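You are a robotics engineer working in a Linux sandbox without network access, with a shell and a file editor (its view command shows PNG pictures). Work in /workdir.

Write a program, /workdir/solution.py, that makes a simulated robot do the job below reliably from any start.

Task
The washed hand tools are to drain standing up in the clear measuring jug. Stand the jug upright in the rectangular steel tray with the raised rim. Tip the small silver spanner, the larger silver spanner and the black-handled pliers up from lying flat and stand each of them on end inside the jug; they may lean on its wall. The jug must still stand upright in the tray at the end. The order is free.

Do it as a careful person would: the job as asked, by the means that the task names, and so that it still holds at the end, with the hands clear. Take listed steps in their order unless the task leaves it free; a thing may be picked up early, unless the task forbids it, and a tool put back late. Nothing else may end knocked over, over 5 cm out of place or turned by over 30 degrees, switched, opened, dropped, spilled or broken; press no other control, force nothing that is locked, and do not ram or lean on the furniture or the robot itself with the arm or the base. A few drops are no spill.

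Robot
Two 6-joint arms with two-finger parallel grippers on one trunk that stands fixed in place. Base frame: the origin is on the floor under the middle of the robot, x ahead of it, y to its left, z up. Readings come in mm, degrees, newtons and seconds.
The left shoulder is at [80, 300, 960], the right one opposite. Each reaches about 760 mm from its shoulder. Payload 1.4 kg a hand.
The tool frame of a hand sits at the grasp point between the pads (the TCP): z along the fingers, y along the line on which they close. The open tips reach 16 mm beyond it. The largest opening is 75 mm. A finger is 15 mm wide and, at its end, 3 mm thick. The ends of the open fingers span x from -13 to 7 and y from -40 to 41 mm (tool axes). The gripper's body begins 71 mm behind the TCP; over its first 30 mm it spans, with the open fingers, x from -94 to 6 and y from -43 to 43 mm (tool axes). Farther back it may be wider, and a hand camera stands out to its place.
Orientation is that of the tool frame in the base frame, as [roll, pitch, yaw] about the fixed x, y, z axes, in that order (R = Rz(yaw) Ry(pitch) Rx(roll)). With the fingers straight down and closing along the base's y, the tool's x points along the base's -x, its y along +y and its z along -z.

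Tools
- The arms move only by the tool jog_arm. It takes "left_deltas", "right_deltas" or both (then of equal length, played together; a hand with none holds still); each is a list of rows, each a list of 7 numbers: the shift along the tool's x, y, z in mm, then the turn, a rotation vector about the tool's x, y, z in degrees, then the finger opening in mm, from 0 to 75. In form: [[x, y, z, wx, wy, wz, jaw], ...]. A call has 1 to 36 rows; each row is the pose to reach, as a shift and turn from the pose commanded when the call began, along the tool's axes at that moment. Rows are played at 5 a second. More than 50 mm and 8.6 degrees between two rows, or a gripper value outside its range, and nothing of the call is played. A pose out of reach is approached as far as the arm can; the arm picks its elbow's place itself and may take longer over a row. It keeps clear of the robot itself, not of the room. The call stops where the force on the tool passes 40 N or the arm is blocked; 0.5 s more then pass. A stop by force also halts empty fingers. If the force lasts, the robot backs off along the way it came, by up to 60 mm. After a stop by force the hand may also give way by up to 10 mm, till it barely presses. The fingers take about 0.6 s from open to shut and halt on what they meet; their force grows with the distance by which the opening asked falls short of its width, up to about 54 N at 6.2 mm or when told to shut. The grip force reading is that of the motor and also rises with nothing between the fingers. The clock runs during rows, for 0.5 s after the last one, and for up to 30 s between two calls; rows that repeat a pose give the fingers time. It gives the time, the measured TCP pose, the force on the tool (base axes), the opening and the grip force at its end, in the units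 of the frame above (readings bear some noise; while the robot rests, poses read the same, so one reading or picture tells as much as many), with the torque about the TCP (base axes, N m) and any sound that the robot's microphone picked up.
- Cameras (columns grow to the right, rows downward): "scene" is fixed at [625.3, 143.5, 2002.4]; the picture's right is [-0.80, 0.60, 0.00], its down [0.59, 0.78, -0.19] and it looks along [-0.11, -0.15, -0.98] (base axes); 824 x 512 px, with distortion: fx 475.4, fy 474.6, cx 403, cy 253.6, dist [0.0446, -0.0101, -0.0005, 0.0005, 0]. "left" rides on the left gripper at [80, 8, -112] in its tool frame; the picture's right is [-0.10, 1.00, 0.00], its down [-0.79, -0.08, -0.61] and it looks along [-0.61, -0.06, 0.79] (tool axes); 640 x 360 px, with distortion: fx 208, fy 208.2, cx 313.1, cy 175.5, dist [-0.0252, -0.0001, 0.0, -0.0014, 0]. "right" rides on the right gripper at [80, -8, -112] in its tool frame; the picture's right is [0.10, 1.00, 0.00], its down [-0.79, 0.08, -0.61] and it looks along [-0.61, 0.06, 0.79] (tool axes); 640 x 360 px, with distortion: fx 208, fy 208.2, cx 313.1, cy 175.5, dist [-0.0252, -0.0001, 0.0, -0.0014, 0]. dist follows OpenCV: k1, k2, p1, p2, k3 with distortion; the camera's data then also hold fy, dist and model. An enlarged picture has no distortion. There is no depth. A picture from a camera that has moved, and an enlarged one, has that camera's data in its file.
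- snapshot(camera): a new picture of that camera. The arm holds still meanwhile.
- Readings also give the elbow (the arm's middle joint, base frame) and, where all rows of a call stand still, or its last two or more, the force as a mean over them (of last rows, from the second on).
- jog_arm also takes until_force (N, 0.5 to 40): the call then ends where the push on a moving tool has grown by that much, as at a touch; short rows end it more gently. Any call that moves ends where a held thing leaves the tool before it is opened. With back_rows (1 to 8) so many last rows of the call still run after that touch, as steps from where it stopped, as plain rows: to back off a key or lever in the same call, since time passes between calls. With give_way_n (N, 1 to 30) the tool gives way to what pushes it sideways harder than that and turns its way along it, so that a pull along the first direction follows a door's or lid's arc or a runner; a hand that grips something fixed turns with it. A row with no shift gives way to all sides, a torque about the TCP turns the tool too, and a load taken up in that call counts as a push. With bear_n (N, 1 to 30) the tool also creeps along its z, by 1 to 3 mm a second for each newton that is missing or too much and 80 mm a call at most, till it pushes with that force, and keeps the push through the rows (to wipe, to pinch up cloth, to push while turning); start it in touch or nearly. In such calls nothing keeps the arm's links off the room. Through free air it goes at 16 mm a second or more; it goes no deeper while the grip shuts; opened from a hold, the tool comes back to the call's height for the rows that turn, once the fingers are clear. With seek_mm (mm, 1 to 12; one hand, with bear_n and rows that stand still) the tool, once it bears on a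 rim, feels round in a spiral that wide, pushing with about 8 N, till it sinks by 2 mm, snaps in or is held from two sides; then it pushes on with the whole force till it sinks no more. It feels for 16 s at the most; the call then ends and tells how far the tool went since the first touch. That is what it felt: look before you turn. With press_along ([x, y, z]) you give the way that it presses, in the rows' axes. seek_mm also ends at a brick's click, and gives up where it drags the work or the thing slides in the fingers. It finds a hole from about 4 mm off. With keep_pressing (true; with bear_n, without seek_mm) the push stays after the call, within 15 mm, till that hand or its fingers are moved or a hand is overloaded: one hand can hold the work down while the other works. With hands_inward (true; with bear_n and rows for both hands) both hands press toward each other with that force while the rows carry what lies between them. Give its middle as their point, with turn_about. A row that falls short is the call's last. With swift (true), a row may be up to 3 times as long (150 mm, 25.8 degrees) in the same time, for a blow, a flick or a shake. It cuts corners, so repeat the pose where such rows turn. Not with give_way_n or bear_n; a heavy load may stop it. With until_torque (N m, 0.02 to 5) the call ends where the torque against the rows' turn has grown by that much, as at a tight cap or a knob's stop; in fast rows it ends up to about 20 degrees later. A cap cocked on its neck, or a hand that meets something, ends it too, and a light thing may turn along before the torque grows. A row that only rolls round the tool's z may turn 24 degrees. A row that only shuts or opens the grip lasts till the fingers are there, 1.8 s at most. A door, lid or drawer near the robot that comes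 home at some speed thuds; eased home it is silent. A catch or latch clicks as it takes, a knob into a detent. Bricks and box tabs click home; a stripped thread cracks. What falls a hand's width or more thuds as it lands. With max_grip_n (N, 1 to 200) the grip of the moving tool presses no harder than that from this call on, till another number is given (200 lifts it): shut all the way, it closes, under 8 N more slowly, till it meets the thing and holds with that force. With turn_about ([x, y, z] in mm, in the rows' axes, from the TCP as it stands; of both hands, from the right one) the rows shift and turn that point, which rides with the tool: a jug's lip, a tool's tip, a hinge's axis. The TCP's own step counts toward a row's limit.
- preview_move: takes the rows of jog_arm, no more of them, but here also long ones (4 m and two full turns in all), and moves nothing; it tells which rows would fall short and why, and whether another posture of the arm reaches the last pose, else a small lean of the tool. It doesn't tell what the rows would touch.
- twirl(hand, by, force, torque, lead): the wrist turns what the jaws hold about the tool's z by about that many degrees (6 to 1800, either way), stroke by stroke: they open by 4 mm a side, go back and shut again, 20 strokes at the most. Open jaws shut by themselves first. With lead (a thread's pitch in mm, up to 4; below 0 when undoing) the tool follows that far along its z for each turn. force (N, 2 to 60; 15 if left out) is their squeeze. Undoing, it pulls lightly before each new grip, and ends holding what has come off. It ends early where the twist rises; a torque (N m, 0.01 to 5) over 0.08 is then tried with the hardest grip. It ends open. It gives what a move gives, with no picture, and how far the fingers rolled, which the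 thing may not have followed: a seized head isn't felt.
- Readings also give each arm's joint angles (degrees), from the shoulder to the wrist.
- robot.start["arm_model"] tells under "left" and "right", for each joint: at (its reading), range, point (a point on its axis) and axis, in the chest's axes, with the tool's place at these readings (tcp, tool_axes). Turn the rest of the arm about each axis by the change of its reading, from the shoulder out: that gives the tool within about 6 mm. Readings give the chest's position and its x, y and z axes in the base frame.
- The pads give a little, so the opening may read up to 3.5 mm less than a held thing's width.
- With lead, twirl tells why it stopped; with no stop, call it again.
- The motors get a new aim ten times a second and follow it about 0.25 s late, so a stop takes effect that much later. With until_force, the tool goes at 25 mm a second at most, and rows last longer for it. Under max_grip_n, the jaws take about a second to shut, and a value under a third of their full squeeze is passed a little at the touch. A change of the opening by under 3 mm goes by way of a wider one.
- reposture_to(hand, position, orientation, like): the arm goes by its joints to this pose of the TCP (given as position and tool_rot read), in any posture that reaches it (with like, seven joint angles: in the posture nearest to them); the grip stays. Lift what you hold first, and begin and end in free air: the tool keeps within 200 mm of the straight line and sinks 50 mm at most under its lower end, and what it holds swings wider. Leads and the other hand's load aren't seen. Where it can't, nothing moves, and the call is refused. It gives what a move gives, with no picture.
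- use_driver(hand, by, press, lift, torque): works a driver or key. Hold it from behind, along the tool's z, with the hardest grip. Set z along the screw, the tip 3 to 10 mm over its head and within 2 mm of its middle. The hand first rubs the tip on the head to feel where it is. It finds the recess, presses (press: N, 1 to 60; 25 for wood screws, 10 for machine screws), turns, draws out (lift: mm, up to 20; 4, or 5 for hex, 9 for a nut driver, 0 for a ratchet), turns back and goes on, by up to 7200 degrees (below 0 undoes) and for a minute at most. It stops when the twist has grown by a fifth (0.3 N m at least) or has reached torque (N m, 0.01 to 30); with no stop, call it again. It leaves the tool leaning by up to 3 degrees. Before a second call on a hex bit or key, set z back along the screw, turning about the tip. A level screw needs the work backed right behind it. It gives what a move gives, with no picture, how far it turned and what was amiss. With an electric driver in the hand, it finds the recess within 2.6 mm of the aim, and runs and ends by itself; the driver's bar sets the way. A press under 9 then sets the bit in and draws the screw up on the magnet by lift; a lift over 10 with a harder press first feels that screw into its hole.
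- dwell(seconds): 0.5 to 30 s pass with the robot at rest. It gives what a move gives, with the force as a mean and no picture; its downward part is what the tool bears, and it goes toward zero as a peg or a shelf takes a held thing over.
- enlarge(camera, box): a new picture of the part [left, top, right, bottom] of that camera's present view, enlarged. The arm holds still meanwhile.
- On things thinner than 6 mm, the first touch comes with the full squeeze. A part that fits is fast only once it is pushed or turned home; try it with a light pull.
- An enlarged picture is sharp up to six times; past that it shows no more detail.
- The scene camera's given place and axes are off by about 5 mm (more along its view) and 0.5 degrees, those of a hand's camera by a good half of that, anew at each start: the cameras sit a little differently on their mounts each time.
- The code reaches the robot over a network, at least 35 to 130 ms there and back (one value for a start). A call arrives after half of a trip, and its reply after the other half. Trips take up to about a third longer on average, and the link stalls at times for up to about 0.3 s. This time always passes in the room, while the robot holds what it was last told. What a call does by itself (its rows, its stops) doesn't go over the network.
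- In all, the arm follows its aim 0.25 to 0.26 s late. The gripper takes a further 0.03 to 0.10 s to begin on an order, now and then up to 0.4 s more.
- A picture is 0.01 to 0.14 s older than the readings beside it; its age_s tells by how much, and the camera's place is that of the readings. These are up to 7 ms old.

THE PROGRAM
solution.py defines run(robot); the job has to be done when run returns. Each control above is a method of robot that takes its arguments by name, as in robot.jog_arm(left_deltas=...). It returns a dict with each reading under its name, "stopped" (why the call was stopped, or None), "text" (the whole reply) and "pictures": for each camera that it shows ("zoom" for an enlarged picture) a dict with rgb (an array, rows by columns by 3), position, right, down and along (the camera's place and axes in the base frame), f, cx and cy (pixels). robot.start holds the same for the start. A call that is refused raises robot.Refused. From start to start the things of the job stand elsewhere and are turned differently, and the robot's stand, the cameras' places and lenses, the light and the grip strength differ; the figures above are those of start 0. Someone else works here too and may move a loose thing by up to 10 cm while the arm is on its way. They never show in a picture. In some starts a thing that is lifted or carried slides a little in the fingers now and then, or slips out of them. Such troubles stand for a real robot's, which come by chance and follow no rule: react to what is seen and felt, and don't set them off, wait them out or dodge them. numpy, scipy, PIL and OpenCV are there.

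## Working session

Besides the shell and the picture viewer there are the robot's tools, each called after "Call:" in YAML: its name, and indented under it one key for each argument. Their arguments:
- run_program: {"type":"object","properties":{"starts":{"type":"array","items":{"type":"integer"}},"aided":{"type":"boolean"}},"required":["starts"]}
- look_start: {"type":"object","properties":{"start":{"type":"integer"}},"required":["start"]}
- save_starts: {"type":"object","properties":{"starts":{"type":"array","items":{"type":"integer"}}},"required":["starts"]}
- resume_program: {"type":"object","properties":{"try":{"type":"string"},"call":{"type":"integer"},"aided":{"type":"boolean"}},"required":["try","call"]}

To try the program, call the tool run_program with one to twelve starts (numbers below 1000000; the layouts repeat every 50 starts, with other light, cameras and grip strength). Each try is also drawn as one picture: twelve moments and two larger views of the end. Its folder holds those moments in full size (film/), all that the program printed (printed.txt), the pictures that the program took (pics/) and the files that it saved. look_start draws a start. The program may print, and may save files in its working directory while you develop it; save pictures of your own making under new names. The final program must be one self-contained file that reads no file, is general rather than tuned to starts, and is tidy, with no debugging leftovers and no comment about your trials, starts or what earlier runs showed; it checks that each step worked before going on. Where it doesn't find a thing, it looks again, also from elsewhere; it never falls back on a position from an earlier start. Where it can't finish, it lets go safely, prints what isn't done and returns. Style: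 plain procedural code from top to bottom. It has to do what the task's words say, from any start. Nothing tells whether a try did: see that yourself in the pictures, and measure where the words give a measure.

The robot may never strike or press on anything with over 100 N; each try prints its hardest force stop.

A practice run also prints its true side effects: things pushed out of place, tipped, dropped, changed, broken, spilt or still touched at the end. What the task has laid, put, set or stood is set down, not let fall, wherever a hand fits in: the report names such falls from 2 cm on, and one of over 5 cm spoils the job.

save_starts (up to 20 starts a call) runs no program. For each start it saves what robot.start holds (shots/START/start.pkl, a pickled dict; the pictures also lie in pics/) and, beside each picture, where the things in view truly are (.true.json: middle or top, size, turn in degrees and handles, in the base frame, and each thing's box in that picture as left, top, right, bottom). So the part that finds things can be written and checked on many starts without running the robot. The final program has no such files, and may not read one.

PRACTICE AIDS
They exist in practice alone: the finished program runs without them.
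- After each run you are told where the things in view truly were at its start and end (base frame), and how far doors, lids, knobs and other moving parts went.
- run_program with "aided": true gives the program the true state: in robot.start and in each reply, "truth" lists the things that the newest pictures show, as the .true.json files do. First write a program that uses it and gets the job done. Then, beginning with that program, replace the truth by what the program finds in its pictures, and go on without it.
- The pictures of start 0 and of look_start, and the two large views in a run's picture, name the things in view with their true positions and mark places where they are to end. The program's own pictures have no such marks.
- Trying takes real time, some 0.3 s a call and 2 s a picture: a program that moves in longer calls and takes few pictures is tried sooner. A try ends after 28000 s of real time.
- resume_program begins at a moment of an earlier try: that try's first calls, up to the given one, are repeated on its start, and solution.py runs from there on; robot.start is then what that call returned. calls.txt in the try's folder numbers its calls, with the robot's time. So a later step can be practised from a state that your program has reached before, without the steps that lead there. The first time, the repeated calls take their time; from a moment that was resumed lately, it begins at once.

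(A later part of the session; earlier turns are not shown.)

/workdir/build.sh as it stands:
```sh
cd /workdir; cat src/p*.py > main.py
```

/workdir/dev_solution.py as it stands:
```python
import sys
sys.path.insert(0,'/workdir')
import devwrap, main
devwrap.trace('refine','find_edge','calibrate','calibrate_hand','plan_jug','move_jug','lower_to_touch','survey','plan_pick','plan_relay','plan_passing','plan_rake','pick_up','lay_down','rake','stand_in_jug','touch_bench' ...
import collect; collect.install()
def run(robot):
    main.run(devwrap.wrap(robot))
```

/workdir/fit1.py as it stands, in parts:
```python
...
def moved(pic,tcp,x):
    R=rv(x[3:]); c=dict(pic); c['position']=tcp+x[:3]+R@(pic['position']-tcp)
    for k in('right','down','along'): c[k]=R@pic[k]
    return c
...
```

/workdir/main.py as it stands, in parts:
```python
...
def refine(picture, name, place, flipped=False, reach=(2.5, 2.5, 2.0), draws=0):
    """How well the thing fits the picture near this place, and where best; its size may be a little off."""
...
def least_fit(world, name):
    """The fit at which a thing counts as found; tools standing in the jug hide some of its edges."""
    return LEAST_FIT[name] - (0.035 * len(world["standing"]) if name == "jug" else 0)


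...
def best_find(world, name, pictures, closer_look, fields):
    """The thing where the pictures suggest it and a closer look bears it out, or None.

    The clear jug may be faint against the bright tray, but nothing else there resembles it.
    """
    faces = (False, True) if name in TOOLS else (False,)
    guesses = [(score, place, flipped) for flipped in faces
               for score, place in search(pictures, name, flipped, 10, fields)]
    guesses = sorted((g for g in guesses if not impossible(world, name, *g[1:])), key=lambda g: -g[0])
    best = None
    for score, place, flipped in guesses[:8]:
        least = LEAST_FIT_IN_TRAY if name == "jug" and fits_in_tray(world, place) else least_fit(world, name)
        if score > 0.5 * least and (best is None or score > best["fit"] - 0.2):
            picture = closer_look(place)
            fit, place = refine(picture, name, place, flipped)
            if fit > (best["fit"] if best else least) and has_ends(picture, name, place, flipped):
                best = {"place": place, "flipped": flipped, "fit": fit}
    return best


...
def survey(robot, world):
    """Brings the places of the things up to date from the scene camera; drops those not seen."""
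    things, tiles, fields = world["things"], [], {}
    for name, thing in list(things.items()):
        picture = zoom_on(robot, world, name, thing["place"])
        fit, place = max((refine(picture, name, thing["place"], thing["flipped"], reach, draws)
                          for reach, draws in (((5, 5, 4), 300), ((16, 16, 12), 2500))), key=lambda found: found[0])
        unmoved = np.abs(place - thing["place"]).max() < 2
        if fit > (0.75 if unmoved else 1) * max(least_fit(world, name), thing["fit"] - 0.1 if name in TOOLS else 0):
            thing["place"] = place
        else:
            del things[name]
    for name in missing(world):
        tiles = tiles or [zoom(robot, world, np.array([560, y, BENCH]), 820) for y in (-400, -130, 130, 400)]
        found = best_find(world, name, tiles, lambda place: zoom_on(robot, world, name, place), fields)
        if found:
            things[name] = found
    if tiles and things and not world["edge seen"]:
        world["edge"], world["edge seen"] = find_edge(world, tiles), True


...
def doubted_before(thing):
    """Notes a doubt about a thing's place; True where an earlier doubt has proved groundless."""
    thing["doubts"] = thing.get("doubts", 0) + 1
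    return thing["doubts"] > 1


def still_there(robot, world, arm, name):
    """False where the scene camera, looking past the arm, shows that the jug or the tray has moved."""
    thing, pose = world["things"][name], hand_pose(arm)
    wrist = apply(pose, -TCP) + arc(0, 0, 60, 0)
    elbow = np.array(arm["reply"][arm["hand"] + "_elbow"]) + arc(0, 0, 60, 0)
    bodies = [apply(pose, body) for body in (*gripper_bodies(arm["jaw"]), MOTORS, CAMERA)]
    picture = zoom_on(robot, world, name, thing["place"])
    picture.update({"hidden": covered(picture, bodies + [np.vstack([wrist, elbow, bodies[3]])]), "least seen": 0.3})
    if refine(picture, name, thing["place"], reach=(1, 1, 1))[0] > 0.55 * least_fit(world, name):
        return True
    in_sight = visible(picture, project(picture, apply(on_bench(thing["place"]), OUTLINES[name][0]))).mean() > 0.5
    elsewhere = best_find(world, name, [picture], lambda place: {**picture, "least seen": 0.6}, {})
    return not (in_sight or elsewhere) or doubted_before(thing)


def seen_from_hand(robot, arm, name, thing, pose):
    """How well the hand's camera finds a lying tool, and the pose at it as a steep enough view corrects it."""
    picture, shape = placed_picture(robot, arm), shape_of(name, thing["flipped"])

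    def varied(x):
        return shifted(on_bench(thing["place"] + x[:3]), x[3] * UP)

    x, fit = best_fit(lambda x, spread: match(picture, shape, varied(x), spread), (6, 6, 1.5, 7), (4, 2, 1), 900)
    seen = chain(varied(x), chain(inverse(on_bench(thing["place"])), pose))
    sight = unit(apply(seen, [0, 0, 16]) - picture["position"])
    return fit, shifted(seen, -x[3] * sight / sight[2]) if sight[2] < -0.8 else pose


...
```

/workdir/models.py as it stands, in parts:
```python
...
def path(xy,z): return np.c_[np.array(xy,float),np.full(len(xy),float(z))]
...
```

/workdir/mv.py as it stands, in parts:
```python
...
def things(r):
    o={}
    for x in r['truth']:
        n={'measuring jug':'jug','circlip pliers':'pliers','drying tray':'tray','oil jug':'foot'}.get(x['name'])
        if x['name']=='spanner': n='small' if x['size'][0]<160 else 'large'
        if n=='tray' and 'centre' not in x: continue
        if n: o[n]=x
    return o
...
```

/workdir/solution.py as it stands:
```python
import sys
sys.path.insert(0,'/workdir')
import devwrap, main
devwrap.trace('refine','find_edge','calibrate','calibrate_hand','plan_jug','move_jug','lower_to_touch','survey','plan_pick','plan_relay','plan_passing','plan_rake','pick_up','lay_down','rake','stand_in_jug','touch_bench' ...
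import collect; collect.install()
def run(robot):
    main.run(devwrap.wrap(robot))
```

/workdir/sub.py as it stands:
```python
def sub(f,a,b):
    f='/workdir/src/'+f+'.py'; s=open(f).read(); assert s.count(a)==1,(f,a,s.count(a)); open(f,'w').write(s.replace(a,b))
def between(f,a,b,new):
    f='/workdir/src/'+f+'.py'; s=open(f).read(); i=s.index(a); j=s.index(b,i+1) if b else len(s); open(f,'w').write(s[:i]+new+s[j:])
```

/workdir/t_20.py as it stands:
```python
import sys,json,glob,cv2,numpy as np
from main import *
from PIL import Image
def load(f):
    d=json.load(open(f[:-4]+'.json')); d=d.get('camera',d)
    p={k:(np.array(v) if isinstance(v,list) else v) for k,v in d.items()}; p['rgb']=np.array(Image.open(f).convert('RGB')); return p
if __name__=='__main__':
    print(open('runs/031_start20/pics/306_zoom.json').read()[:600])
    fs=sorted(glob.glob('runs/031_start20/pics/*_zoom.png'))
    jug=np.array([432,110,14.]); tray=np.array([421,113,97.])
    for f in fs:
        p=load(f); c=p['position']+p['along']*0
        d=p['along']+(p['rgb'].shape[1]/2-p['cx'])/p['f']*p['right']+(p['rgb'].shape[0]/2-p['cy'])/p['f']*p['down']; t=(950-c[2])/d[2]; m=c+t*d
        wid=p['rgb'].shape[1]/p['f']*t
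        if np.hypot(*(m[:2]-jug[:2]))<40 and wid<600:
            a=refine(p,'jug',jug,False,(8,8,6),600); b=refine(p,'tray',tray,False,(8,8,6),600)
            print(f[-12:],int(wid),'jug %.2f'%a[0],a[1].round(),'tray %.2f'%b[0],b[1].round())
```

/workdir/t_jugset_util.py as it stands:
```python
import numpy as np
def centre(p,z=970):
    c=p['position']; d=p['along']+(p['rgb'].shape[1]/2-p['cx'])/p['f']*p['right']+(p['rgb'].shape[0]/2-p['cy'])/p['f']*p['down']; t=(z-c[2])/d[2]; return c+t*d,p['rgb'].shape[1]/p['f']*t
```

```bash
cd /workdir && cat > /tmp/e2.py <<'E'
import sys; sys.path.insert(0,'/workdir')
from sub import *
between('p5','''    if refine(picture, name, thing["place"], reach=(1, 1, 1))[0]''','def seen_from_hand','''    fit = refine(picture, name, thing["place"], reach=(1, 1, 1))[0]
    return fit > 0.55 * least_fit(world, name) or doubted_before(thing)


''')
sub('p5','''    """False where the scene camera, looking past the arm, shows that the jug or the tray has moved."""''','''    """Whether the scene camera, looking past the arm, still shows the jug or the tray in its place."""''')
sub('p5','''            thing["place"] = place
        else:
            del things[name]''','''            thing.update(place=place, doubts=thing["doubts"] if unmoved else 0)
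        else:
            del things[name]''')
sub('p5','''best = {"place": place, "flipped": flipped, "fit": fit}''','''best = {"place": place, "flipped": flipped, "fit": fit, "doubts": 0}''')
sub('p5','''    thing["doubts"] = thing.get("doubts", 0) + 1
''','''    thing["doubts"] += 1
''')
E
python /tmp/e2.py && sh build.sh && grep -n '"flipped":' main.py && awk 'length>120{print NR": "length}' main.py; python -c "import main" && rm -rf src_v6 && cp -r src src_v6 && cp main.py solution.py; grep -n -A14 "^def still_there" main.py
```

```text
845:                best = {"place": place, "flipped": flipped, "fit": fit, "doubts": 0}
924:def still_there(robot, world, arm, name):
925-    """Whether the scene camera, looking past the arm, still shows the jug or the tray in its place."""
926-    thing, pose = world["things"][name], hand_pose(arm)
927-    wrist = apply(pose, -TCP) + arc(0, 0, 60, 0)
928-    elbow = np.array(arm["reply"][arm["hand"] + "_elbow"]) + arc(0, 0, 60, 0)
929-    bodies = [apply(pose, body) for body in (*gripper_bodies(arm["jaw"]), MOTORS, CAMERA)]
930-    picture = zoom_on(robot, world, name, thing["place"])
931-    picture.update({"hidden": covered(picture, bodies + [np.vstack([wrist, elbow, bodies[3]])]), "least seen": 0.3})
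932-    fit = refine(picture, name, thing["place"], reach=(1, 1, 1))[0]
933-    return fit > 0.55 * least_fit(world, name) or doubted_before(thing)
934-
935-
936-def seen_from_hand(robot, arm, name, thing, pose):
937-    """How well the hand's camera finds a lying tool, and the pose at it as a steep enough view corrects it."""
938-    picture, shape = placed_picture(robot, arm), shape_of(name, thing["flipped"])
```

Call:
run_program:
  starts: [25,26,27,28,29]

```text
start 25: the program ran to its end; ended at 493 s after 327 calls; force stops 0; side effects: none; picture: runs/033_start25/film.png
truly, at the start (base frame, mm): measuring jug middle [500.0, -357.0, 972.0], turned 13.0 degrees; drying tray top [561.0, 96.0, 901.0], turned 127.0 degrees; spanner middle [443.0, 448.0, 903.0], turned -98.0 degrees; oil jug top [486.0, -360.0, 904.0], turned 13.0 degrees; spanner middle [530.0, 350.0, 904.0], turned -90.0 degrees; circlip pliers middle [605.0, 354.0, 905.0], turned -99.0 degrees; pliers handle middle [578.0, 377.0, 906.0], turned to -0.0 degrees (shut 0.0, open 14.0); steel tongs middle [516.0, -636.0, 908.0], turned -90.0 degrees; drying tray middle [561.0, 96.0, 909.0], turned 127.0 degrees; spanners drawer middle [560.0, -300.0, 740.0], slid to 0.0 (shut 0.0, open 400.0); bearings drawer middle [560.0, -300.0, 624.0], slid to 0.0 (shut 0.0, open 400.0); steel parts dish middle [730.0, -480.0, 921.0], turned -90.0 degrees
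truly, at the end (base frame, mm): measuring jug middle [582.0, 92.0, 976.0], turned 17.0 degrees; drying tray top [561.0, 96.0, 901.0], turned 127.0 degrees; spanner middle [604.0, 88.0, 977.0], turned -20.0 degrees; oil jug top [568.0, 87.0, 908.0], turned 17.0 degrees; spanner middle [583.0, 83.0, 986.0], turned -38.0 degrees; circlip pliers middle [572.0, 84.0, 986.0], turned 150.0 degrees; steel tongs middle [516.0, -636.0, 908.0], turned -90.0 degrees; inspection cover middle [500.0, 760.0, 904.0], turned -90.0 degrees
truly, parts that move: pliers handle turns from 0 (shut) to 14 (open) degrees: -0 at the start, -0 to 0.5 on the way, 0.5 at the end; spanners drawer slides from 0 (shut) to 400 (open) mm: 0 at the start, 0 to 0 on the way, 0 at the end; bearings drawer slides from 0 (shut) to 400 (open) mm: 0 at the start, 0 to 0 on the way, 0 at the end; bolted input shaft turns from 0 (shut) to 360 (open) degrees: 0 at the start, 0 to 0 on the way, 0 at the end; heater dial turns from 0 (shut) to 90 (open) degrees: 0 at the start, 0 to 0 on the way, 0 at the end; inner mounting bolt turns from 0 (shut) to 14283 (open) degrees: 0 at the start, 0 to 0 on the way, 0 at the end; bolt shank slides from 0 (shut) to 63 (open) mm: 0 at the start, 0 to 0 on the way, 0 at the end; gauge lifter slides from 0 (shut) to 20 (open) mm: -0 at the start, -0 to -0 on the way, -0 at the end
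The jug stands in the tray with all three tools in it.

start 26: the program ran to its end; ended at 579 s after 377 calls; force stops 0; side effects: none; picture: runs/033_start26/film.png
truly, at the start (base frame, mm): measuring jug middle [530.0, -256.0, 972.0], turned -87.0 degrees; drying tray top [625.0, 58.0, 901.0], turned 63.0 degrees; spanner middle [560.0, 370.0, 903.0], turned -117.0 degrees; oil jug top [529.0, -241.0, 904.0], turned -87.0 degrees; spanner middle [630.0, 350.0, 904.0], turned -90.0 degrees; circlip pliers middle [700.0, 350.0, 905.0], turned -90.0 degrees; pliers handle middle [670.0, 369.0, 906.0], turned to -0.0 degrees (shut 0.0, open 14.0); drying tray middle [625.0, 58.0, 909.0], turned 63.0 degrees; spanners drawer middle [660.0, -300.0, 740.0], slid to 0.0 (shut 0.0, open 400.0); cross screwdriver middle [680.0, -430.0, 730.0], turned -90.0 degrees; bearings drawer middle [660.0, -300.0, 624.0], slid to 0.0 (shut 0.0, open 400.0)
truly, at the end (base frame, mm): measuring jug middle [602.0, 38.0, 976.0], turned -101.0 degrees; drying tray top [625.0, 58.0, 901.0], turned 63.0 degrees; spanner middle [605.0, 73.0, 966.0], turned 167.0 degrees; spanner middle [597.0, 44.0, 983.0], turned -12.0 degrees; circlip pliers middle [627.0, 31.0, 996.0], turned 134.0 degrees
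truly, parts that move: pliers handle turns from 0 (shut) to 14 (open) degrees: -0 at the start, -0 to 0.3 on the way, -0 at the end; spanners drawer slides from 0 (shut) to 400 (open) mm: 0 at the start, 0 to 0 on the way, 0 at the end; bearings drawer slides from 0 (shut) to 400 (open) mm: 0 at the start, 0 to 0 on the way, 0 at the end; bolted input shaft turns from 0 (shut) to 360 (open) degrees: 0 at the start, 0 to 0 on the way, 0 at the end; inner mounting bolt turns from 0 (shut) to 14283 (open) degrees: 0 at the start, 0 to 0 on the way, 0 at the end; bolt shank slides from 0 (shut) to 63 (open) mm: 0 at the start, 0 to 0 on the way, 0 at the end; hosed input shaft turns from 0 (shut) to 360 (open) degrees: -0 at the start, -0 to -0 on the way, -0 at the end
Looking again: the large spanner did not show under the hand.
The jug stands in the tray with all three tools in it.

start 27: the program ran to its end; ended at 621 s after 386 calls; force stops 0; side effects: none; picture: runs/033_start27/film.png
truly, at the start (base frame, mm): measuring jug middle [468.0, -346.0, 972.0], turned -172.0 degrees; drying tray top [481.0, -97.0, 901.0], turned 8.0 degrees; spanner middle [433.0, 158.0, 903.0], turned 118.0 degrees; oil jug top [482.0, -344.0, 904.0], turned -172.0 degrees; spanner middle [530.0, 250.0, 904.0], turned -90.0 degrees; circlip pliers middle [600.0, 250.0, 905.0], turned -90.0 degrees; pliers handle middle [570.0, 269.0, 906.0], turned to -0.0 degrees (shut 0.0, open 14.0); steel tongs middle [516.0, -736.0, 908.0], turned -90.0 degrees; spanners drawer middle [560.0, -400.0, 740.0], slid to 0.0 (shut 0.0, open 400.0); bearings drawer middle [560.0, -400.0, 624.0], slid to 0.0 (shut 0.0, open 400.0); inspection cover middle [500.0, 660.0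, 904.0], turned -90.0 degrees; steel parts dish middle [730.0, -580.0, 921.0], turned -90.0 degrees; drying tray middle [481.0, -97.0, 909.0], turned 8.0 degrees; heater dial middle [605.0, -868.0, 936.0], turned to 0.0 degrees (shut 0.0, open 90.0)
truly, at the end (base frame, mm): measuring jug middle [492.0, -117.0, 976.0], turned -121.0 degrees; spanner middle [498.0, -105.0, 962.0], turned -141.0 degrees; oil jug top [500.0, -104.0, 908.0], turned -121.0 degrees; spanner middle [509.0, -132.0, 988.0], turned 62.0 degrees; circlip pliers middle [510.0, -106.0, 986.0], turned 136.0 degrees; inspection cover middle [500.0, 660.0, 904.0], turned -90.0 degrees
truly, parts that move: pliers handle turns from 0 (shut) to 14 (open) degrees: -0 at the start, -0 to -0 on the way, -0 at the end; spanners drawer slides from 0 (shut) to 400 (open) mm: 0 at the start, 0 to 0 on the way, 0 at the end; bearings drawer slides from 0 (shut) to 400 (open) mm: 0 at the start, 0 to 0 on the way, 0 at the end; heater dial turns from 0 (shut) to 90 (open) degrees: 0 at the start, 0 to 0 on the way, 0 at the end; bolted input shaft turns from 0 (shut) to 360 (open) degrees: 0 at the start, 0 to 0 on the way, 0 at the end; bolt shank slides from 0 (shut) to 42 (open) mm: 0 at the start, 0 to 0 on the way, 0 at the end; bolt shank slides from 0 (shut) to 63 (open) mm: 0 at the start, 0 to 0 on the way, 0 at the end; hosed input shaft turns from 0 (shut) to 360 (open) degrees: -0 at the start, -0 to -0 on the way, -0 at the end
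The right hand's place is known only roughly.
The left hand's place is known only roughly.
The jug stands in the tray with all three tools in it.

start 28: the program ran to its end; ended at 499 s after 312 calls; force stops 0; side effects: none; picture: runs/033_start28/film.png
truly, at the start (base frame, mm): measuring jug middle [597.0, -146.0, 972.0], turned -143.0 degrees; drying tray top [475.0, 143.0, 901.0], turned 95.0 degrees; spanner middle [436.0, 445.0, 903.0], turned -36.0 degrees; oil jug top [609.0, -137.0, 904.0], turned -143.0 degrees; spanner middle [530.0, 400.0, 904.0], turned -90.0 degrees; circlip pliers middle [631.0, 394.0, 905.0], turned 71.0 degrees; drying tray middle [475.0, 143.0, 909.0], turned 95.0 degrees; spanners drawer middle [560.0, -250.0, 740.0], slid to 0.0 (shut 0.0, open 400.0); steel tongs middle [516.0, -586.0, 908.0], turned -90.0 degrees; pliers handle middle [654.0, 367.0, 906.0], turned to -0.0 degrees (shut 0.0, open 14.0); bearings drawer middle [560.0, -250.0, 624.0], slid to 0.0 (shut 0.0, open 400.0); neutral switch middle [739.0, 204.0, 910.0], turned -135.0 degrees; steel parts dish middle [730.0, -430.0, 921.0], turned -90.0 degrees
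truly, at the end (base frame, mm): measuring jug middle [478.0, 141.0, 976.0], turned -90.0 degrees; drying tray top [475.0, 143.0, 901.0], turned 94.0 degrees; spanner middle [512.0, 170.0, 977.0], turned -172.0 degrees; oil jug top [478.0, 155.0, 908.0], turned -90.0 degrees; spanner middle [504.0, 146.0, 990.0], turned -50.0 degrees; circlip pliers middle [498.0, 136.0, 1008.0], turned 151.0 degrees; steel tongs middle [516.0, -586.0, 908.0], turned -90.0 degrees
truly, parts that move: spanners drawer slides from 0 (shut) to 400 (open) mm: 0 at the start, 0 to 0 on the way, 0 at the end; pliers handle turns from 0 (shut) to 14 (open) degrees: -0 at the start, -0 to -0 on the way, -0 at the end; bearings drawer slides from 0 (shut) to 400 (open) mm: 0 at the start, 0 to 0 on the way, 0 at the end; bolted input shaft turns from 0 (shut) to 360 (open) degrees: 0 at the start, 0 to 0 on the way, 0 at the end; bolt shank slides from 0 (shut) to 63 (open) mm: 0 at the start, 0 to 0 on the way, 0 at the end; inner mounting bolt turns from 0 (shut) to 14283 (open) degrees: 0 at the start, 0 to 0 on the way, 0 at the end; heater dial turns from 0 (shut) to 90 (open) degrees: 0 at the start, 0 to 0 on the way, 0 at the end
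The right hand's place is known only roughly.
The left hand's place is known only roughly.
The jug stands in the tray with all three tools in it.

start 29: the program ran to its end; ended at 581 s after 396 calls; force stops 0; side effects: none; picture: runs/033_start29/film.png
truly, at the start (base frame, mm): measuring jug middle [612.0, -339.0, 972.0], turned 179.0 degrees; drying tray top [599.0, 94.0, 901.0], turned 124.0 degrees; spanner middle [505.0, 339.0, 903.0], turned -81.0 degrees; oil jug top [627.0, -339.0, 904.0], turned 179.0 degrees; spanner middle [630.0, 350.0, 904.0], turned -90.0 degrees; circlip pliers middle [707.0, 448.0, 905.0], turned 95.0 degrees; drying tray middle [599.0, 94.0, 909.0], turned 124.0 degrees; pliers handle middle [739.0, 432.0, 906.0], turned to -0.0 degrees (shut 0.0, open 14.0); spanners drawer middle [660.0, -300.0, 740.0], slid to 0.0 (shut 0.0, open 400.0); cross screwdriver middle [680.0, -430.0, 730.0], turned -90.0 degrees; bearings drawer middle [660.0, -300.0, 624.0], slid to 0.0 (shut 0.0, open 400.0)
truly, at the end (base frame, mm): measuring jug middle [605.0, 85.0, 976.0], turned -74.0 degrees; drying tray top [599.0, 94.0, 901.0], turned 124.0 degrees; spanner middle [633.0, 94.0, 976.0], turned 172.0 degrees; oil jug top [601.0, 99.0, 908.0], turned -74.0 degrees; spanner middle [496.0, 351.0, 904.0], turned -89.0 degrees; circlip pliers middle [605.0, 84.0, 988.0], turned -171.0 degrees
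truly, parts that move: pliers handle turns from 0 (shut) to 14 (open) degrees: -0 at the start, -0 to 0.4 on the way, 0 at the end; spanners drawer slides from 0 (shut) to 400 (open) mm: 0 at the start, 0 to 0 on the way, 0 at the end; bearings drawer slides from 0 (shut) to 400 (open) mm: 0 at the start, 0 to 0 on the way, 0 at the end; bolted input shaft turns from 0 (shut) to 360 (open) degrees: 0 at the start, 0 to 0 on the way, 0 at the end; bolt shank slides from 0 (shut) to 42 (open) mm: 0 at the start, 0 to 0 on the way, 0 at the end; outer mounting bolt turns from 0 (shut) to 9474 (open) degrees: 0 at the start, 0 to 0 on the way, 0 at the end; inner mounting bolt turns from 0 (shut) to 14283 (open) degrees: 0 at the start, 0 to 0 on the way, 0 at the end; bolt shank slides from 0 (shut) to 63 (open) mm: 0 at the start, 0 to 0 on the way, 0 at the end
Looking again: the fingers missed the large spanner.
Looking again: the fingers missed the large spanner.
Looking again: the pliers did not show under the hand.
Looking again: the remaining tools are not seen or are out of reach.
Looking again: the remaining tools are not seen or are out of reach.
Not done: standing the large spanner in the jug.
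```

```bash
cd /workdir && python - <<'E'
from t_20 import *
import os
from t_jugset_util import centre
r='runs/033_start29'
fs=sorted(glob.glob(r+'/pics/*.png'),key=lambda f:int(os.path.basename(f).split('_')[0]))
o=[]
for f in fs:
    n=os.path.basename(f)[:-4]
    if 'zoom' in n:
        d=json.load(open(f[:-4]+'.json')); p={k:np.array(v) for k,v in d.items()}; p['rgb']=np.zeros((511,824,1)); m,w=centre(p,900)
        if abs(w-333)<20: o.append(f"{n[:3]}({m[0]:.0f},{m[1]:.0f})")
        elif w>790 and m[1]>350: o.append('TILES')
    else: o.append(n[:5])
print(' '.join(o))
E
```

```text
000_s 000_l 000_r TILES 012(628,361) 013(628,361) 014(503,349) 015(503,349) 016(722,463) 020_r 023_r 025_r 031(627,363) 032(503,349) 033(721,464) 036_l 038_l 041_l 043_l 047_l 053(627,363) 054(503,349) 055(721,464) 082(627,363) 083(503,349) 084(721,464) TILES 096_l 129(627,363) 130(515,349) 131(721,464) 138_r 140_l 158_r 191(651,-2) 192(683,17) 193(651,-2) 194(666,7) 195(694,122) 196(685,137) 197(693,124) 198(678,15) 200(627,363) 201(721,464) 204_l 223(627,363) 225(507,362) 226(721,464) 232_r 235_l 253(500,360) 254(721,464) 259_r 263_l 283(500,360) 284(721,464) 287_l 306(721,464) 308(493,362) 309(690,457) 312_l 344(493,362) 345(616,460) 351_r 354_l 363(493,362) 364(622,458) 370_r 374_l 390_r 421(669,175) 422(679,161) 423(663,148) 424(474,103) 425(684,154) 426(654,162) 427(693,139) 428(482,115) 430(493,362) 433(493,362) 436(493,362)
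```

View /workdir/runs/033_start29/film.png

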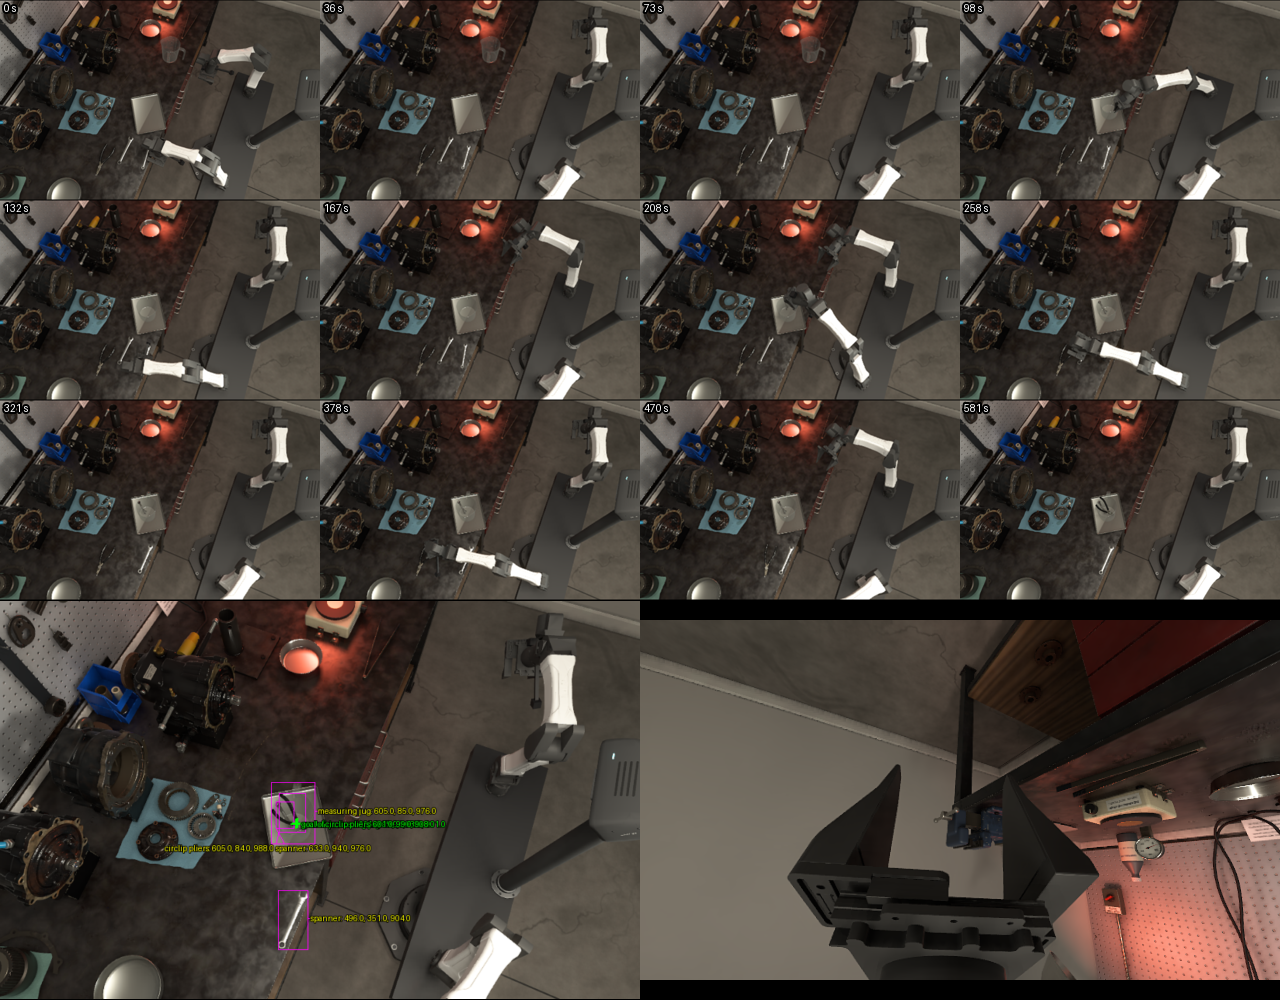

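```bash
cd /workdir && cp dev_solution.py solution.py && python - <<'E'
from t_20 import *
r='runs/033_start29/pics/'
a=[np.array(Image.open(r+n+'.png').convert('RGB')) for n in ('235_left','263_left')]
b=[cv2.resize(np.array(Image.open(r+n+'.png').convert('RGB')),(640,397)) for n in ('225_zoom','283_zoom')]
Image.fromarray(np.clip(np.vstack([np.hstack(a),np.hstack(b)])*1.4,0,255).astype(np.uint8)).save('/tmp/a.png')
E
```

```text
(no output)
```

View /tmp/a.png

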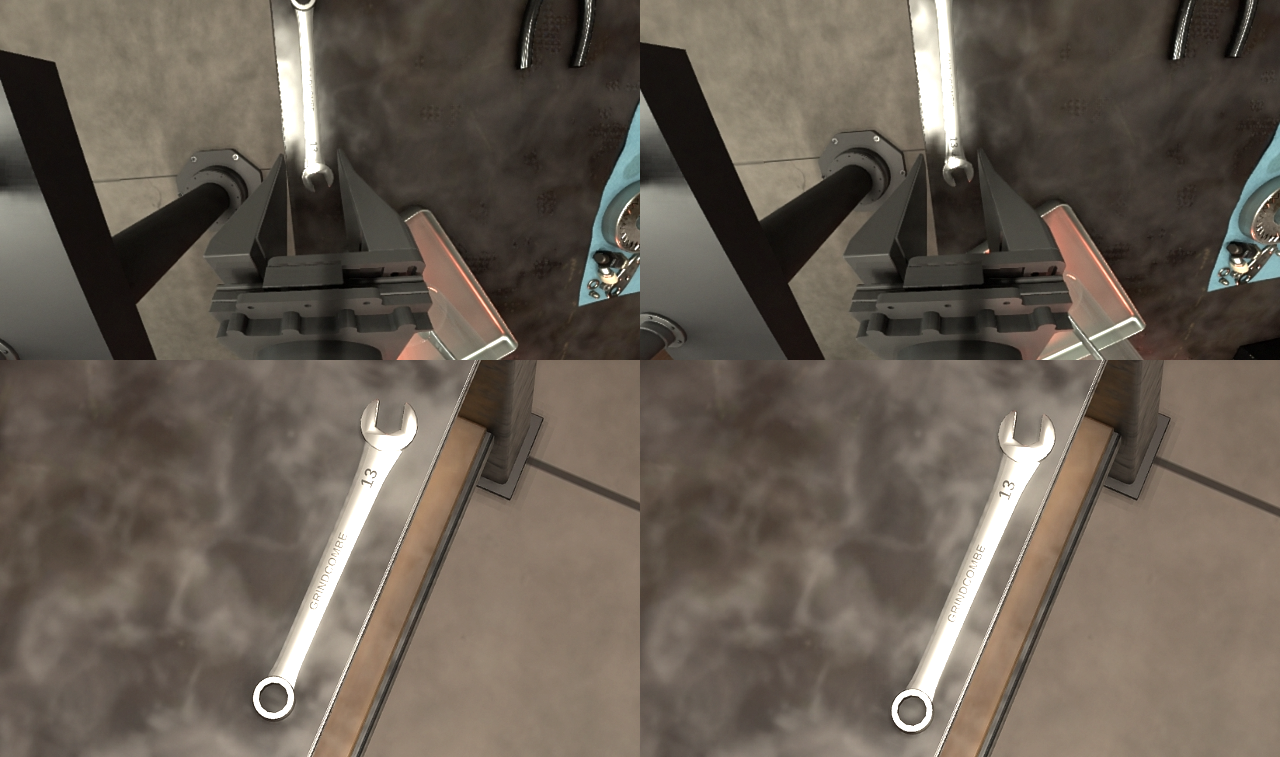

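Call:
run_program:
  starts: [29,28,27]
  aided: true

```text
start 29: the program ran to its end; ended at 557 s after 386 calls; force stops 0; side effects: none; picture: runs/034_start29/film.png
truly, at the start (base frame, mm): measuring jug middle [612.0, -339.0, 972.0], turned 179.0 degrees; drying tray top [599.0, 94.0, 901.0], turned 124.0 degrees; spanner middle [505.0, 339.0, 903.0], turned -81.0 degrees; oil jug top [627.0, -339.0, 904.0], turned 179.0 degrees; spanner middle [630.0, 350.0, 904.0], turned -90.0 degrees; circlip pliers middle [707.0, 448.0, 905.0], turned 95.0 degrees; drying tray middle [599.0, 94.0, 909.0], turned 124.0 degrees; pliers handle middle [739.0, 432.0, 906.0], turned to -0.0 degrees (shut 0.0, open 14.0); spanners drawer middle [660.0, -300.0, 740.0], slid to 0.0 (shut 0.0, open 400.0); cross screwdriver middle [680.0, -430.0, 730.0], turned -90.0 degrees; bearings drawer middle [660.0, -300.0, 624.0], slid to 0.0 (shut 0.0, open 400.0)
truly, at the end (base frame, mm): measuring jug middle [589.0, 70.0, 976.0], turned -100.0 degrees; drying tray top [599.0, 94.0, 901.0], turned 124.0 degrees; spanner middle [629.0, 78.0, 978.0], turned -172.0 degrees; oil jug top [591.0, 84.0, 908.0], turned -100.0 degrees; spanner middle [604.0, 64.0, 989.0], turned -78.0 degrees; circlip pliers middle [595.0, 74.0, 987.0], turned -175.0 degrees
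truly, parts that move: pliers handle turns from 0 (shut) to 14 (open) degrees: -0 at the start, -0 to 1.3 on the way, 0 at the end; spanners drawer slides from 0 (shut) to 400 (open) mm: 0 at the start, 0 to 0 on the way, 0 at the end; bearings drawer slides from 0 (shut) to 400 (open) mm: 0 at the start, 0 to 0 on the way, 0 at the end; bolted input shaft turns from 0 (shut) to 360 (open) degrees: 0 at the start, 0 to 0 on the way, 0 at the end; bolt shank slides from 0 (shut) to 42 (open) mm: 0 at the start, 0 to 0 on the way, 0 at the end; outer mounting bolt turns from 0 (shut) to 9474 (open) degrees: 0 at the start, 0 to 0 on the way, 0 at the end; inner mounting bolt turns from 0 (shut) to 14283 (open) degrees: 0 at the start, 0 to 0 on the way, 0 at the end; bolt shank slides from 0 (shut) to 63 (open) mm: 0 at the start, 0 to 0 on the way, 0 at the end
Looking again: the jug slipped out of the fingers.
The jug stands in the tray with all three tools in it.

start 28: the program ran to its end; ended at 500 s after 321 calls; force stops 0; side effects: none; picture: runs/034_start28/film.png
truly, at the start (base frame, mm): measuring jug middle [597.0, -146.0, 972.0], turned -143.0 degrees; drying tray top [475.0, 143.0, 901.0], turned 95.0 degrees; spanner middle [436.0, 445.0, 903.0], turned -36.0 degrees; oil jug top [609.0, -137.0, 904.0], turned -143.0 degrees; spanner middle [530.0, 400.0, 904.0], turned -90.0 degrees; circlip pliers middle [631.0, 394.0, 905.0], turned 71.0 degrees; drying tray middle [475.0, 143.0, 909.0], turned 95.0 degrees; spanners drawer middle [560.0, -250.0, 740.0], slid to 0.0 (shut 0.0, open 400.0); steel tongs middle [516.0, -586.0, 908.0], turned -90.0 degrees; pliers handle middle [654.0, 367.0, 906.0], turned to -0.0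 degrees (shut 0.0, open 14.0); bearings drawer middle [560.0, -250.0, 624.0], slid to 0.0 (shut 0.0, open 400.0); neutral switch middle [739.0, 204.0, 910.0], turned -135.0 degrees; steel parts dish middle [730.0, -430.0, 921.0], turned -90.0 degrees
truly, at the end (base frame, mm): measuring jug middle [486.0, 136.0, 976.0], turned -96.0 degrees; spanner middle [521.0, 165.0, 977.0], turned -168.0 degrees; oil jug top [488.0, 150.0, 908.0], turned -96.0 degrees; spanner middle [509.0, 153.0, 985.0], turned -64.0 degrees; circlip pliers middle [485.0, 141.0, 987.0], turned 147.0 degrees; steel tongs middle [516.0, -586.0, 908.0], turned -90.0 degrees
truly, parts that move: spanners drawer slides from 0 (shut) to 400 (open) mm: 0 at the start, 0 to 0 on the way, 0 at the end; pliers handle turns from 0 (shut) to 14 (open) degrees: -0 at the start, -0 to -0 on the way, -0 at the end; bearings drawer slides from 0 (shut) to 400 (open) mm: 0 at the start, 0 to 0 on the way, 0 at the end; bolted input shaft turns from 0 (shut) to 360 (open) degrees: 0 at the start, 0 to 0 on the way, 0 at the end; bolt shank slides from 0 (shut) to 63 (open) mm: 0 at the start, 0 to 0 on the way, 0 at the end; inner mounting bolt turns from 0 (shut) to 14283 (open) degrees: 0 at the start, 0 to 0 on the way, 0 at the end; heater dial turns from 0 (shut) to 90 (open) degrees: 0 at the start, 0 to 0 on the way, 0 at the end
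The right hand's place is known only roughly.
The left hand's place is known only roughly.
The jug stands in the tray with all three tools in it.

start 27: the program ran to its end; ended at 641 s after 401 calls; force stops 0; side effects: none; picture: runs/034_start27/film.png
truly, at the start (base frame, mm): measuring jug middle [468.0, -346.0, 972.0], turned -172.0 degrees; drying tray top [481.0, -97.0, 901.0], turned 8.0 degrees; spanner middle [433.0, 158.0, 903.0], turned 118.0 degrees; oil jug top [482.0, -344.0, 904.0], turned -172.0 degrees; spanner middle [530.0, 250.0, 904.0], turned -90.0 degrees; circlip pliers middle [600.0, 250.0, 905.0], turned -90.0 degrees; pliers handle middle [570.0, 269.0, 906.0], turned to -0.0 degrees (shut 0.0, open 14.0); steel tongs middle [516.0, -736.0, 908.0], turned -90.0 degrees; spanners drawer middle [560.0, -400.0, 740.0], slid to 0.0 (shut 0.0, open 400.0); bearings drawer middle [560.0, -400.0, 624.0], slid to 0.0 (shut 0.0, open 400.0); inspection cover middle [500.0, 660.0, 904.0], turned -90.0 degrees; steel parts dish middle [730.0, -580.0, 921.0], turned -90.0 degrees; drying tray middle [481.0, -97.0, 909.0], turned 8.0 degrees; heater dial middle [605.0, -868.0, 936.0], turned to 0.0 degrees (shut 0.0, open 90.0)
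truly, at the end (base frame, mm): measuring jug middle [487.0, -114.0, 976.0], turned -124.0 degrees; drying tray top [481.0, -97.0, 901.0], turned 8.0 degrees; spanner middle [527.0, -114.0, 976.0], turned -47.0 degrees; oil jug top [495.0, -102.0, 908.0], turned -124.0 degrees; spanner middle [498.0, -108.0, 981.0], turned 78.0 degrees; circlip pliers middle [505.0, -103.0, 986.0], turned 139.0 degrees; inspection cover middle [500.0, 660.0, 904.0], turned -90.0 degrees
truly, parts that move: pliers handle turns from 0 (shut) to 14 (open) degrees: -0 at the start, -0 to 0.1 on the way, 0 at the end; spanners drawer slides from 0 (shut) to 400 (open) mm: 0 at the start, 0 to 0 on the way, 0 at the end; bearings drawer slides from 0 (shut) to 400 (open) mm: 0 at the start, 0 to 0 on the way, 0 at the end; heater dial turns from 0 (shut) to 90 (open) degrees: 0 at the start, 0 to 0 on the way, 0 at the end; bolted input shaft turns from 0 (shut) to 360 (open) degrees: 0 at the start, 0 to 0 on the way, 0 at the end; bolt shank slides from 0 (shut) to 42 (open) mm: 0 at the start, 0 to 0 on the way, 0 at the end; bolt shank slides from 0 (shut) to 63 (open) mm: 0 at the start, 0 to 0 on the way, 0 at the end; hosed input shaft turns from 0 (shut) to 360 (open) degrees: -0 at the start, -0 to -0 on the way, -0 at the end
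The right hand's place is known only roughly.
The left hand's place is known only roughly.
Looking again: the fingers missed the jug's wall.
The jug stands in the tray with all three tools in it.
```

```bash
cd /workdir; for s in 27 28 29; do echo == $s; grep -h "^CAL\|^calibrate_hand\|^find_edge" runs/034_start$s/log.txt | cut -c1-140; grep -h "^best_find" runs/034_start$s/log.txt | head -5 | sed 's/.*best_find(\([a-z]*\).*place:\(.*\),fl.*fit:\([0-9.]*\).*/\1 \2 \3/' | cut -c1-60; done; echo; grep -h "^CAL" runs/02[789]_*/log.txt runs/032*/log.txt | sed 's/.*(\(.*\))/\1/' | tr '\n' ' '; python t_tilts.py 034
```

```text
== 27
find_edge((pic,pic,pic,pic)) -> 380.00 [0.3s]
calibrate_hand(right) -> False [7.9s]
calibrate_hand(left) -> False [6.9s]
tray [482.7 -99.9  7.6] 0.88
jug [ 485.6 -348.1 187.5] 0.69
large [538.8 254.8 269.3] 0.79
small [440.5 160.3 117.8] 0.86
best_find(pliers (pic,pic,pic,pic) {18.0:.,4.0:.,142.0:.}) -
== 28
find_edge((pic,pic,pic,pic)) -> 374.00 [0.3s]
calibrate_hand(right) -> False [8.6s]
calibrate_hand(left) -> False [8.0s]
tray [477.8 146.9 94.3] 0.88
jug [ 609.4 -135.3 216.9] 0.63
large [536.1 408.2 269.5] 0.81
small [440.7 453.8 323.3] 0.82
pliers [656.8 396.3 70.6] 0.80
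== 29
find_edge((pic,pic,pic,pic)) -> 474.00 [0.3s]
CAL right [ 0.3 -0.  -0.2 -0.1  0.4 -3.4] [-2.2 15.9 -3.3] (0.46,0.70)
calibrate_hand(right) -> True [4.0s]
CAL left [-0.3 -0.1 -0.3  0.2  1.1 -0.2] [-2.9  5.3 -1.7] (0.45,0.63)
calibrate_hand(left) -> True [5.2s]
tray [596.9 106.5 124.7] 0.93
jug [ 628. -323.2 179.5] 0.59
large [625.8 362.9 270.2] 0.76
small [500.9 350.5 278.9] 0.81
pliers [720.2 464.7 95.3] 0.75

0.51,0.74 0.47,0.59 0.45,0.77 0.36,0.56 0.48,0.67 0.42,0.53 0.44,0.70 0.43,0.54 0.47,0.64 0.44,0.55 0.50,0.69 0.38,0.61 0.47,0.65 0.44,0.47 0.45,0.67 0.41,0.57 0.47,0.67 0.42,0.59 0.48,0.67 0.44,0.56 0.51,0.73 0.51,0.56 0.45,0.75 0.41,0.62 0.52,0.69 0.44,0.60 0.44,0.64 0.44,0.60 0.45,0.65 0.45,0.47 0.50,0.75 0.43,0.60 0.48,0.78 0.43,0.59 0.46,0.69 0.45,0.61 0.52,0.74 0.43,0.59 0.46,0.79 0.40,0.55 0.44,0.74 0.41,0.67 0.47,0.72 0.40,0.64 0.50,0.73 0.45,0.48 0.50,0.75 0.39,0.59 0.50,0.73 0.38,0.65 0.47,0.67 0.42,0.64 0.44,0.59 0.46,0.53 0.51,0.75 0.41,0.52 034_27 l:s a24b0 x46 s8.47 z1034 j5,-2 [74 - -] | l:l a24b0 x-60 s9.88 z1066 j0,-1 [74 62 -] | l:p a0b10 x-62 s7.41 z1062 j6,0 [74 57 62]
034_28 l:s a30b0 x-52 s-8.7 z1022 j0,0 [77 - -] | l:l a18b0 x53 s-2.1 z1041 j0,0 [77 56 -] | l:p a24b0 x-67 s-4.1 z1060 j7,-5 [77 66 58]
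034_29 l:s a30b0 x-52 s-0.4 z1031 j0,0 [80 - -] | l:l a12b0 x51 s1.09 z1046 j0,0 [80 65 -] | l:p a8b-10 x-63 s-0.5 z1061 j0,0 [79 65 58]
```

```bash
cd /workdir && n=$(grep -n "^plan_rake(left large" runs/034_start29/log.txt | head -1 | cut -d: -f1); sed -n "$n,+75p" runs/034_start29/log.txt | grep -v "^refine\|^survey\|^lower_to\|^touch\|repost" | grep -v "n1 err.*w75\|enlarge" | cut -c1-170 | head -42
```

```text
plan_rake(left large spanner 190) -> (([643.7 363.4 916.8],.),[-131.   0.5  0. ],75,[505.6 363.9 269.8]) [0.4s]
  #183 t277.4 l n23 err [0.3 2.2 4.4] [ 0.1 -0.3 0.5] at [643.8 365.7 966. ] F[9.0, 1.4, 3.3] w74.9/75 g0.0 
  #184 snapshot left jug[589,70,976]y-100t0z904 small[627,71,977]y160t80z907 large[630,350,904]y-90t1z898 pliers[707,448,905]y95t0z898 tray[599,94,909]y124t0z900
seen_from_hand(left large spanner {place:[625.6 363.5 269.8],flipped:False,fit:0.76,doubts:0} ([643.7 363.4 916.8],.)) -> (0.65,([643.7 363.4 916.8],.)) [0.3s]
  #185 t279.9 l n8 err [-0.9 1.8 2.6] [-0.1 -0.3 0.2] at [643. 364.8 935.1] F[-15.3, -2.2, -4.0] w74.9/75 g0.1 
  #186 t280.6 l n1 err [-0.7 2.3 4.6] [-0. -0.6 0.2] at [643.9 363.9 937.4] F[-8.1, 0.6, -1.6] w74.9/75 g0.0 
  #187 t281.4 l n1 err [-0.4 2.3 5.3] [-0. -0.5 0.2] at [644.1 363.9 933.7] F[-2.8, 0.2, -0.9] w74.9/75 g0.0 
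  #188 t282.1 l n1 err [-0.9 2.1 2. ] [-0.1 -0.1 0.1] at [643.5 363.8 926.4] F[9.9, 1.9, 3.3] w74.9/75 g0.0 
  #189 t282.8 l n1 err [-0.9 1.2 0.4] [-0.1 0.1 0.2] at [643.4 363. 921.2] F[4.9, 0.6, 1.6] w74.9/75 g0.1 
  #190 t283.6 l n1 err [-0.3 1.4 -0.5] [-0.1 -0.  0.2] at [644.4 363.1 916.1] F[4.9, 1.3, 2.2] w74.9/75 g0.0 
  #191 t284.3 l n1 err [-0.2 1.3 3.4] [-0. -0.2 0.2] at [644.2 363.1 915.7] F[7.8, 0.9, 3.5] w74.9/75 g0.1 
  #192 t285.1 l n1 err [-0.2 1.5 7.1] [-0. -0.3 0.2] at [644.5 364.1 916. ] F[7.0, 1.7, 4.8] w74.9/75 g0.0 
  #193 t285.8 l n1 err [-0.2 1.5 10.8] [ 0.1 -0.6 0.3] at [644.1 363.4 915.5] F[6.7, 1.1, 5.4] w74.9/75 g0.0 
  #194 t286.6 l n1 err [-0.3 1.6 14.7] [ 0.1 -0.8 0.3] at [644.2 363.4 915.3] F[7.2, 1.4, 6.0] w74.9/75 g0.0 
  #195 t287.3 l n1 err [-0.3 1.5 8.3] [ 0.1 -0.7 0.3] at [644.1 363.4 915.2] F[-6.4, -1.3, 0.3] w74.9/75 g0.1 
  #196 t292.1 l n21 err [11.5 0.2 7.7] [ 0.2 -2.5 0.2] at [524.7 363. 914.8] F[6.3, 0.5, 1.4] w74.9/75 g0.1 
  #197 t293.8 l n6 err [13.2 0.2 8.6] [ 0.2 -2.8 0.1] at [515.5 362. 915.7] F[5.6, -0.4, 2.7] w74.9/75 g0.1 
  #198 t296.4 l n10 err [-1.1 -0.7 1.9] [-0.1 -0.5 -0. ] at [522.4 361.3 962.4] F[-7.8, -2.0, -3.4] w74.9/75 g0.0 
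  #199 t300.7 l n19 err [ 1.9 2.7 -0.8] [ 0.1 -0.1 -0.5] at [ 145.1 558.2 1084.2] F[1.8, 1.9, 2.5] w74.9/75 g0.1 
rake(left large spanner ([643.7 363.4 916.8],.) [-131.   0.5  0. ] 75 [505.6 363.9 269.8]) -> None [0.4s]
plan_pick(left large spanner -4.50) -> grip(a12 b0 [51.9 -0.  16.7]) [0.3s]
  #208 t309.6 r n24 err [-1.9 -3.6 -2.3] [-0.7 0.5 0.2] at [ 341.6 -17.5 1140.9] F[-0.3, -1.6, -0.3] w74.9/75 g0.0 
  #209 dwell 
  #210 snapshot right jug[589,70,976]y-100t0z904 small[627,71,977]y160t80z907 large[507,348,904]y-90t1z898 pliers[707,448,905]y95t0z898 tray[599,94,909]y124t0z900
WATCH [ 341.6  -17.5 1140.9]
  #211 t316.4 l n26 err [-0.7 -0.1 2.2] [-0.3 -0.5 0.2] at [ 448.8 425. 1007.9] F[0.7, 0.9, 2.2] w37.8/38 g0.1 
  #212 t319.0 l n10 err [-2.  1.2 1.1] [-0.3 -0.1 0.7] at [500.9 310.2 962.6] F[-7.5, 2.0, -2.3] w37.8/38 g0.0 
  #213 snapshot left jug[589,70,976]y-100t0z904 small[627,71,977]y160t80z907 large[507,348,904]y-90t1z898 pliers[707,448,905]y95t0z898 tray[599,94,909]y124t0z900
seen_from_hand(left large spanner {place:[502.5 360.8 270.2],flipped:False,fit:0.76,doubts:0} ([502.7 308.8 916.7],.)) -> (0.66,([502. 309.2 916.7],.)) [0.3s]
  #214 t321.4 l n8 err [0. 0.2 5.5] [-0.3 -0.8 0.2] at [501.7 309.3 937.8] F[-1.5, -0.5, 1.0] w37.8/38 g0.0 
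  #215 t322.2 l n1 err [-0.3 0.3 5.5] [-0.3 -0.8 0.2] at [501.7 309.3 937.8] F[-0.9, 0.2, 1.3] w37.8/38 g0.1 
  #216 t322.9 l n1 err [ 0.6 -0.1 6. ] [-0.3 -0.9 0.2] at [503. 309.1 934.8] F[-1.6, 0.6, 1.8] w37.8/38 g0.0 
  #217 t323.7 l n1 err [-0.1 0.3 4.4] [-0.3 -0.7 0.2] at [502.5 309.2 928.7] F[2.3, -0.1, 0.9] w37.8/38 g0.1 
  #218 t324.4 l n1 err [-0.1 0.1 4.3] [-0.2 -0.7 0.2] at [502.1 309.2 924.8] F[-3.2, 1.2, -0.6] w37.8/38 g0.0 
  #219 t325.1 l n1 err [ 0.9 -0.  5.7] [-0.3 -0.9 0.2] at [502.9 309.1 922.1] F[1.3, 1.3, 0.9] w37.8/38 g0.1 
  #220 t325.9 l n1 err [ 0.4 -0.4 5.6] [-0.3 -0.9 0.2] at [502.9 309.1 918.1] F[4.9, 0.1, 2.8] w37.8/38 g0.1 
  #221 t326.6 l n1 err [ 0.6 -0.2 6.8] [-0.2 -0.9 0.2] at [502.9 309.4 915.2] F[2.7, 0.3, 2.9] w37.8/38 g0.5 
  #222 t327.4 l n1 err [ 0.7 0.5 10.8] [ 0.1 -0.9 0.2] at [503. 309.4 915.1] F[6.2, -1.3, 5.5] w37.8/38 g0.2 
  #223 t328.1 l n1 err [ 0.6 1.3 14.4] [ 0.7 -0.8 -0.1] at [502.9 310.3 915.1] F[-2.4, -1.2, 4.2] w37.8/38 g0.7 
  #224 t329.5 l n1 err [-4.  1.5 14.3] [0.8 0. 0. ] at [498.2 310.8 914.5] F[3.4, -1.6, 6.8] w17.4/0 g56.3 
  #225 t332.2 l n11 err [-0.8 -1.1 0.4] [-0.1 -0.4 0. ] at [501.3 308.1 958.1] F[-11.5, 2.5, -5.5] w17.3/0 g56.0 
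pick_up(left large spanner grip(a12 b0 [51.9 -0.  16.7])) -> None [0.4s]
```

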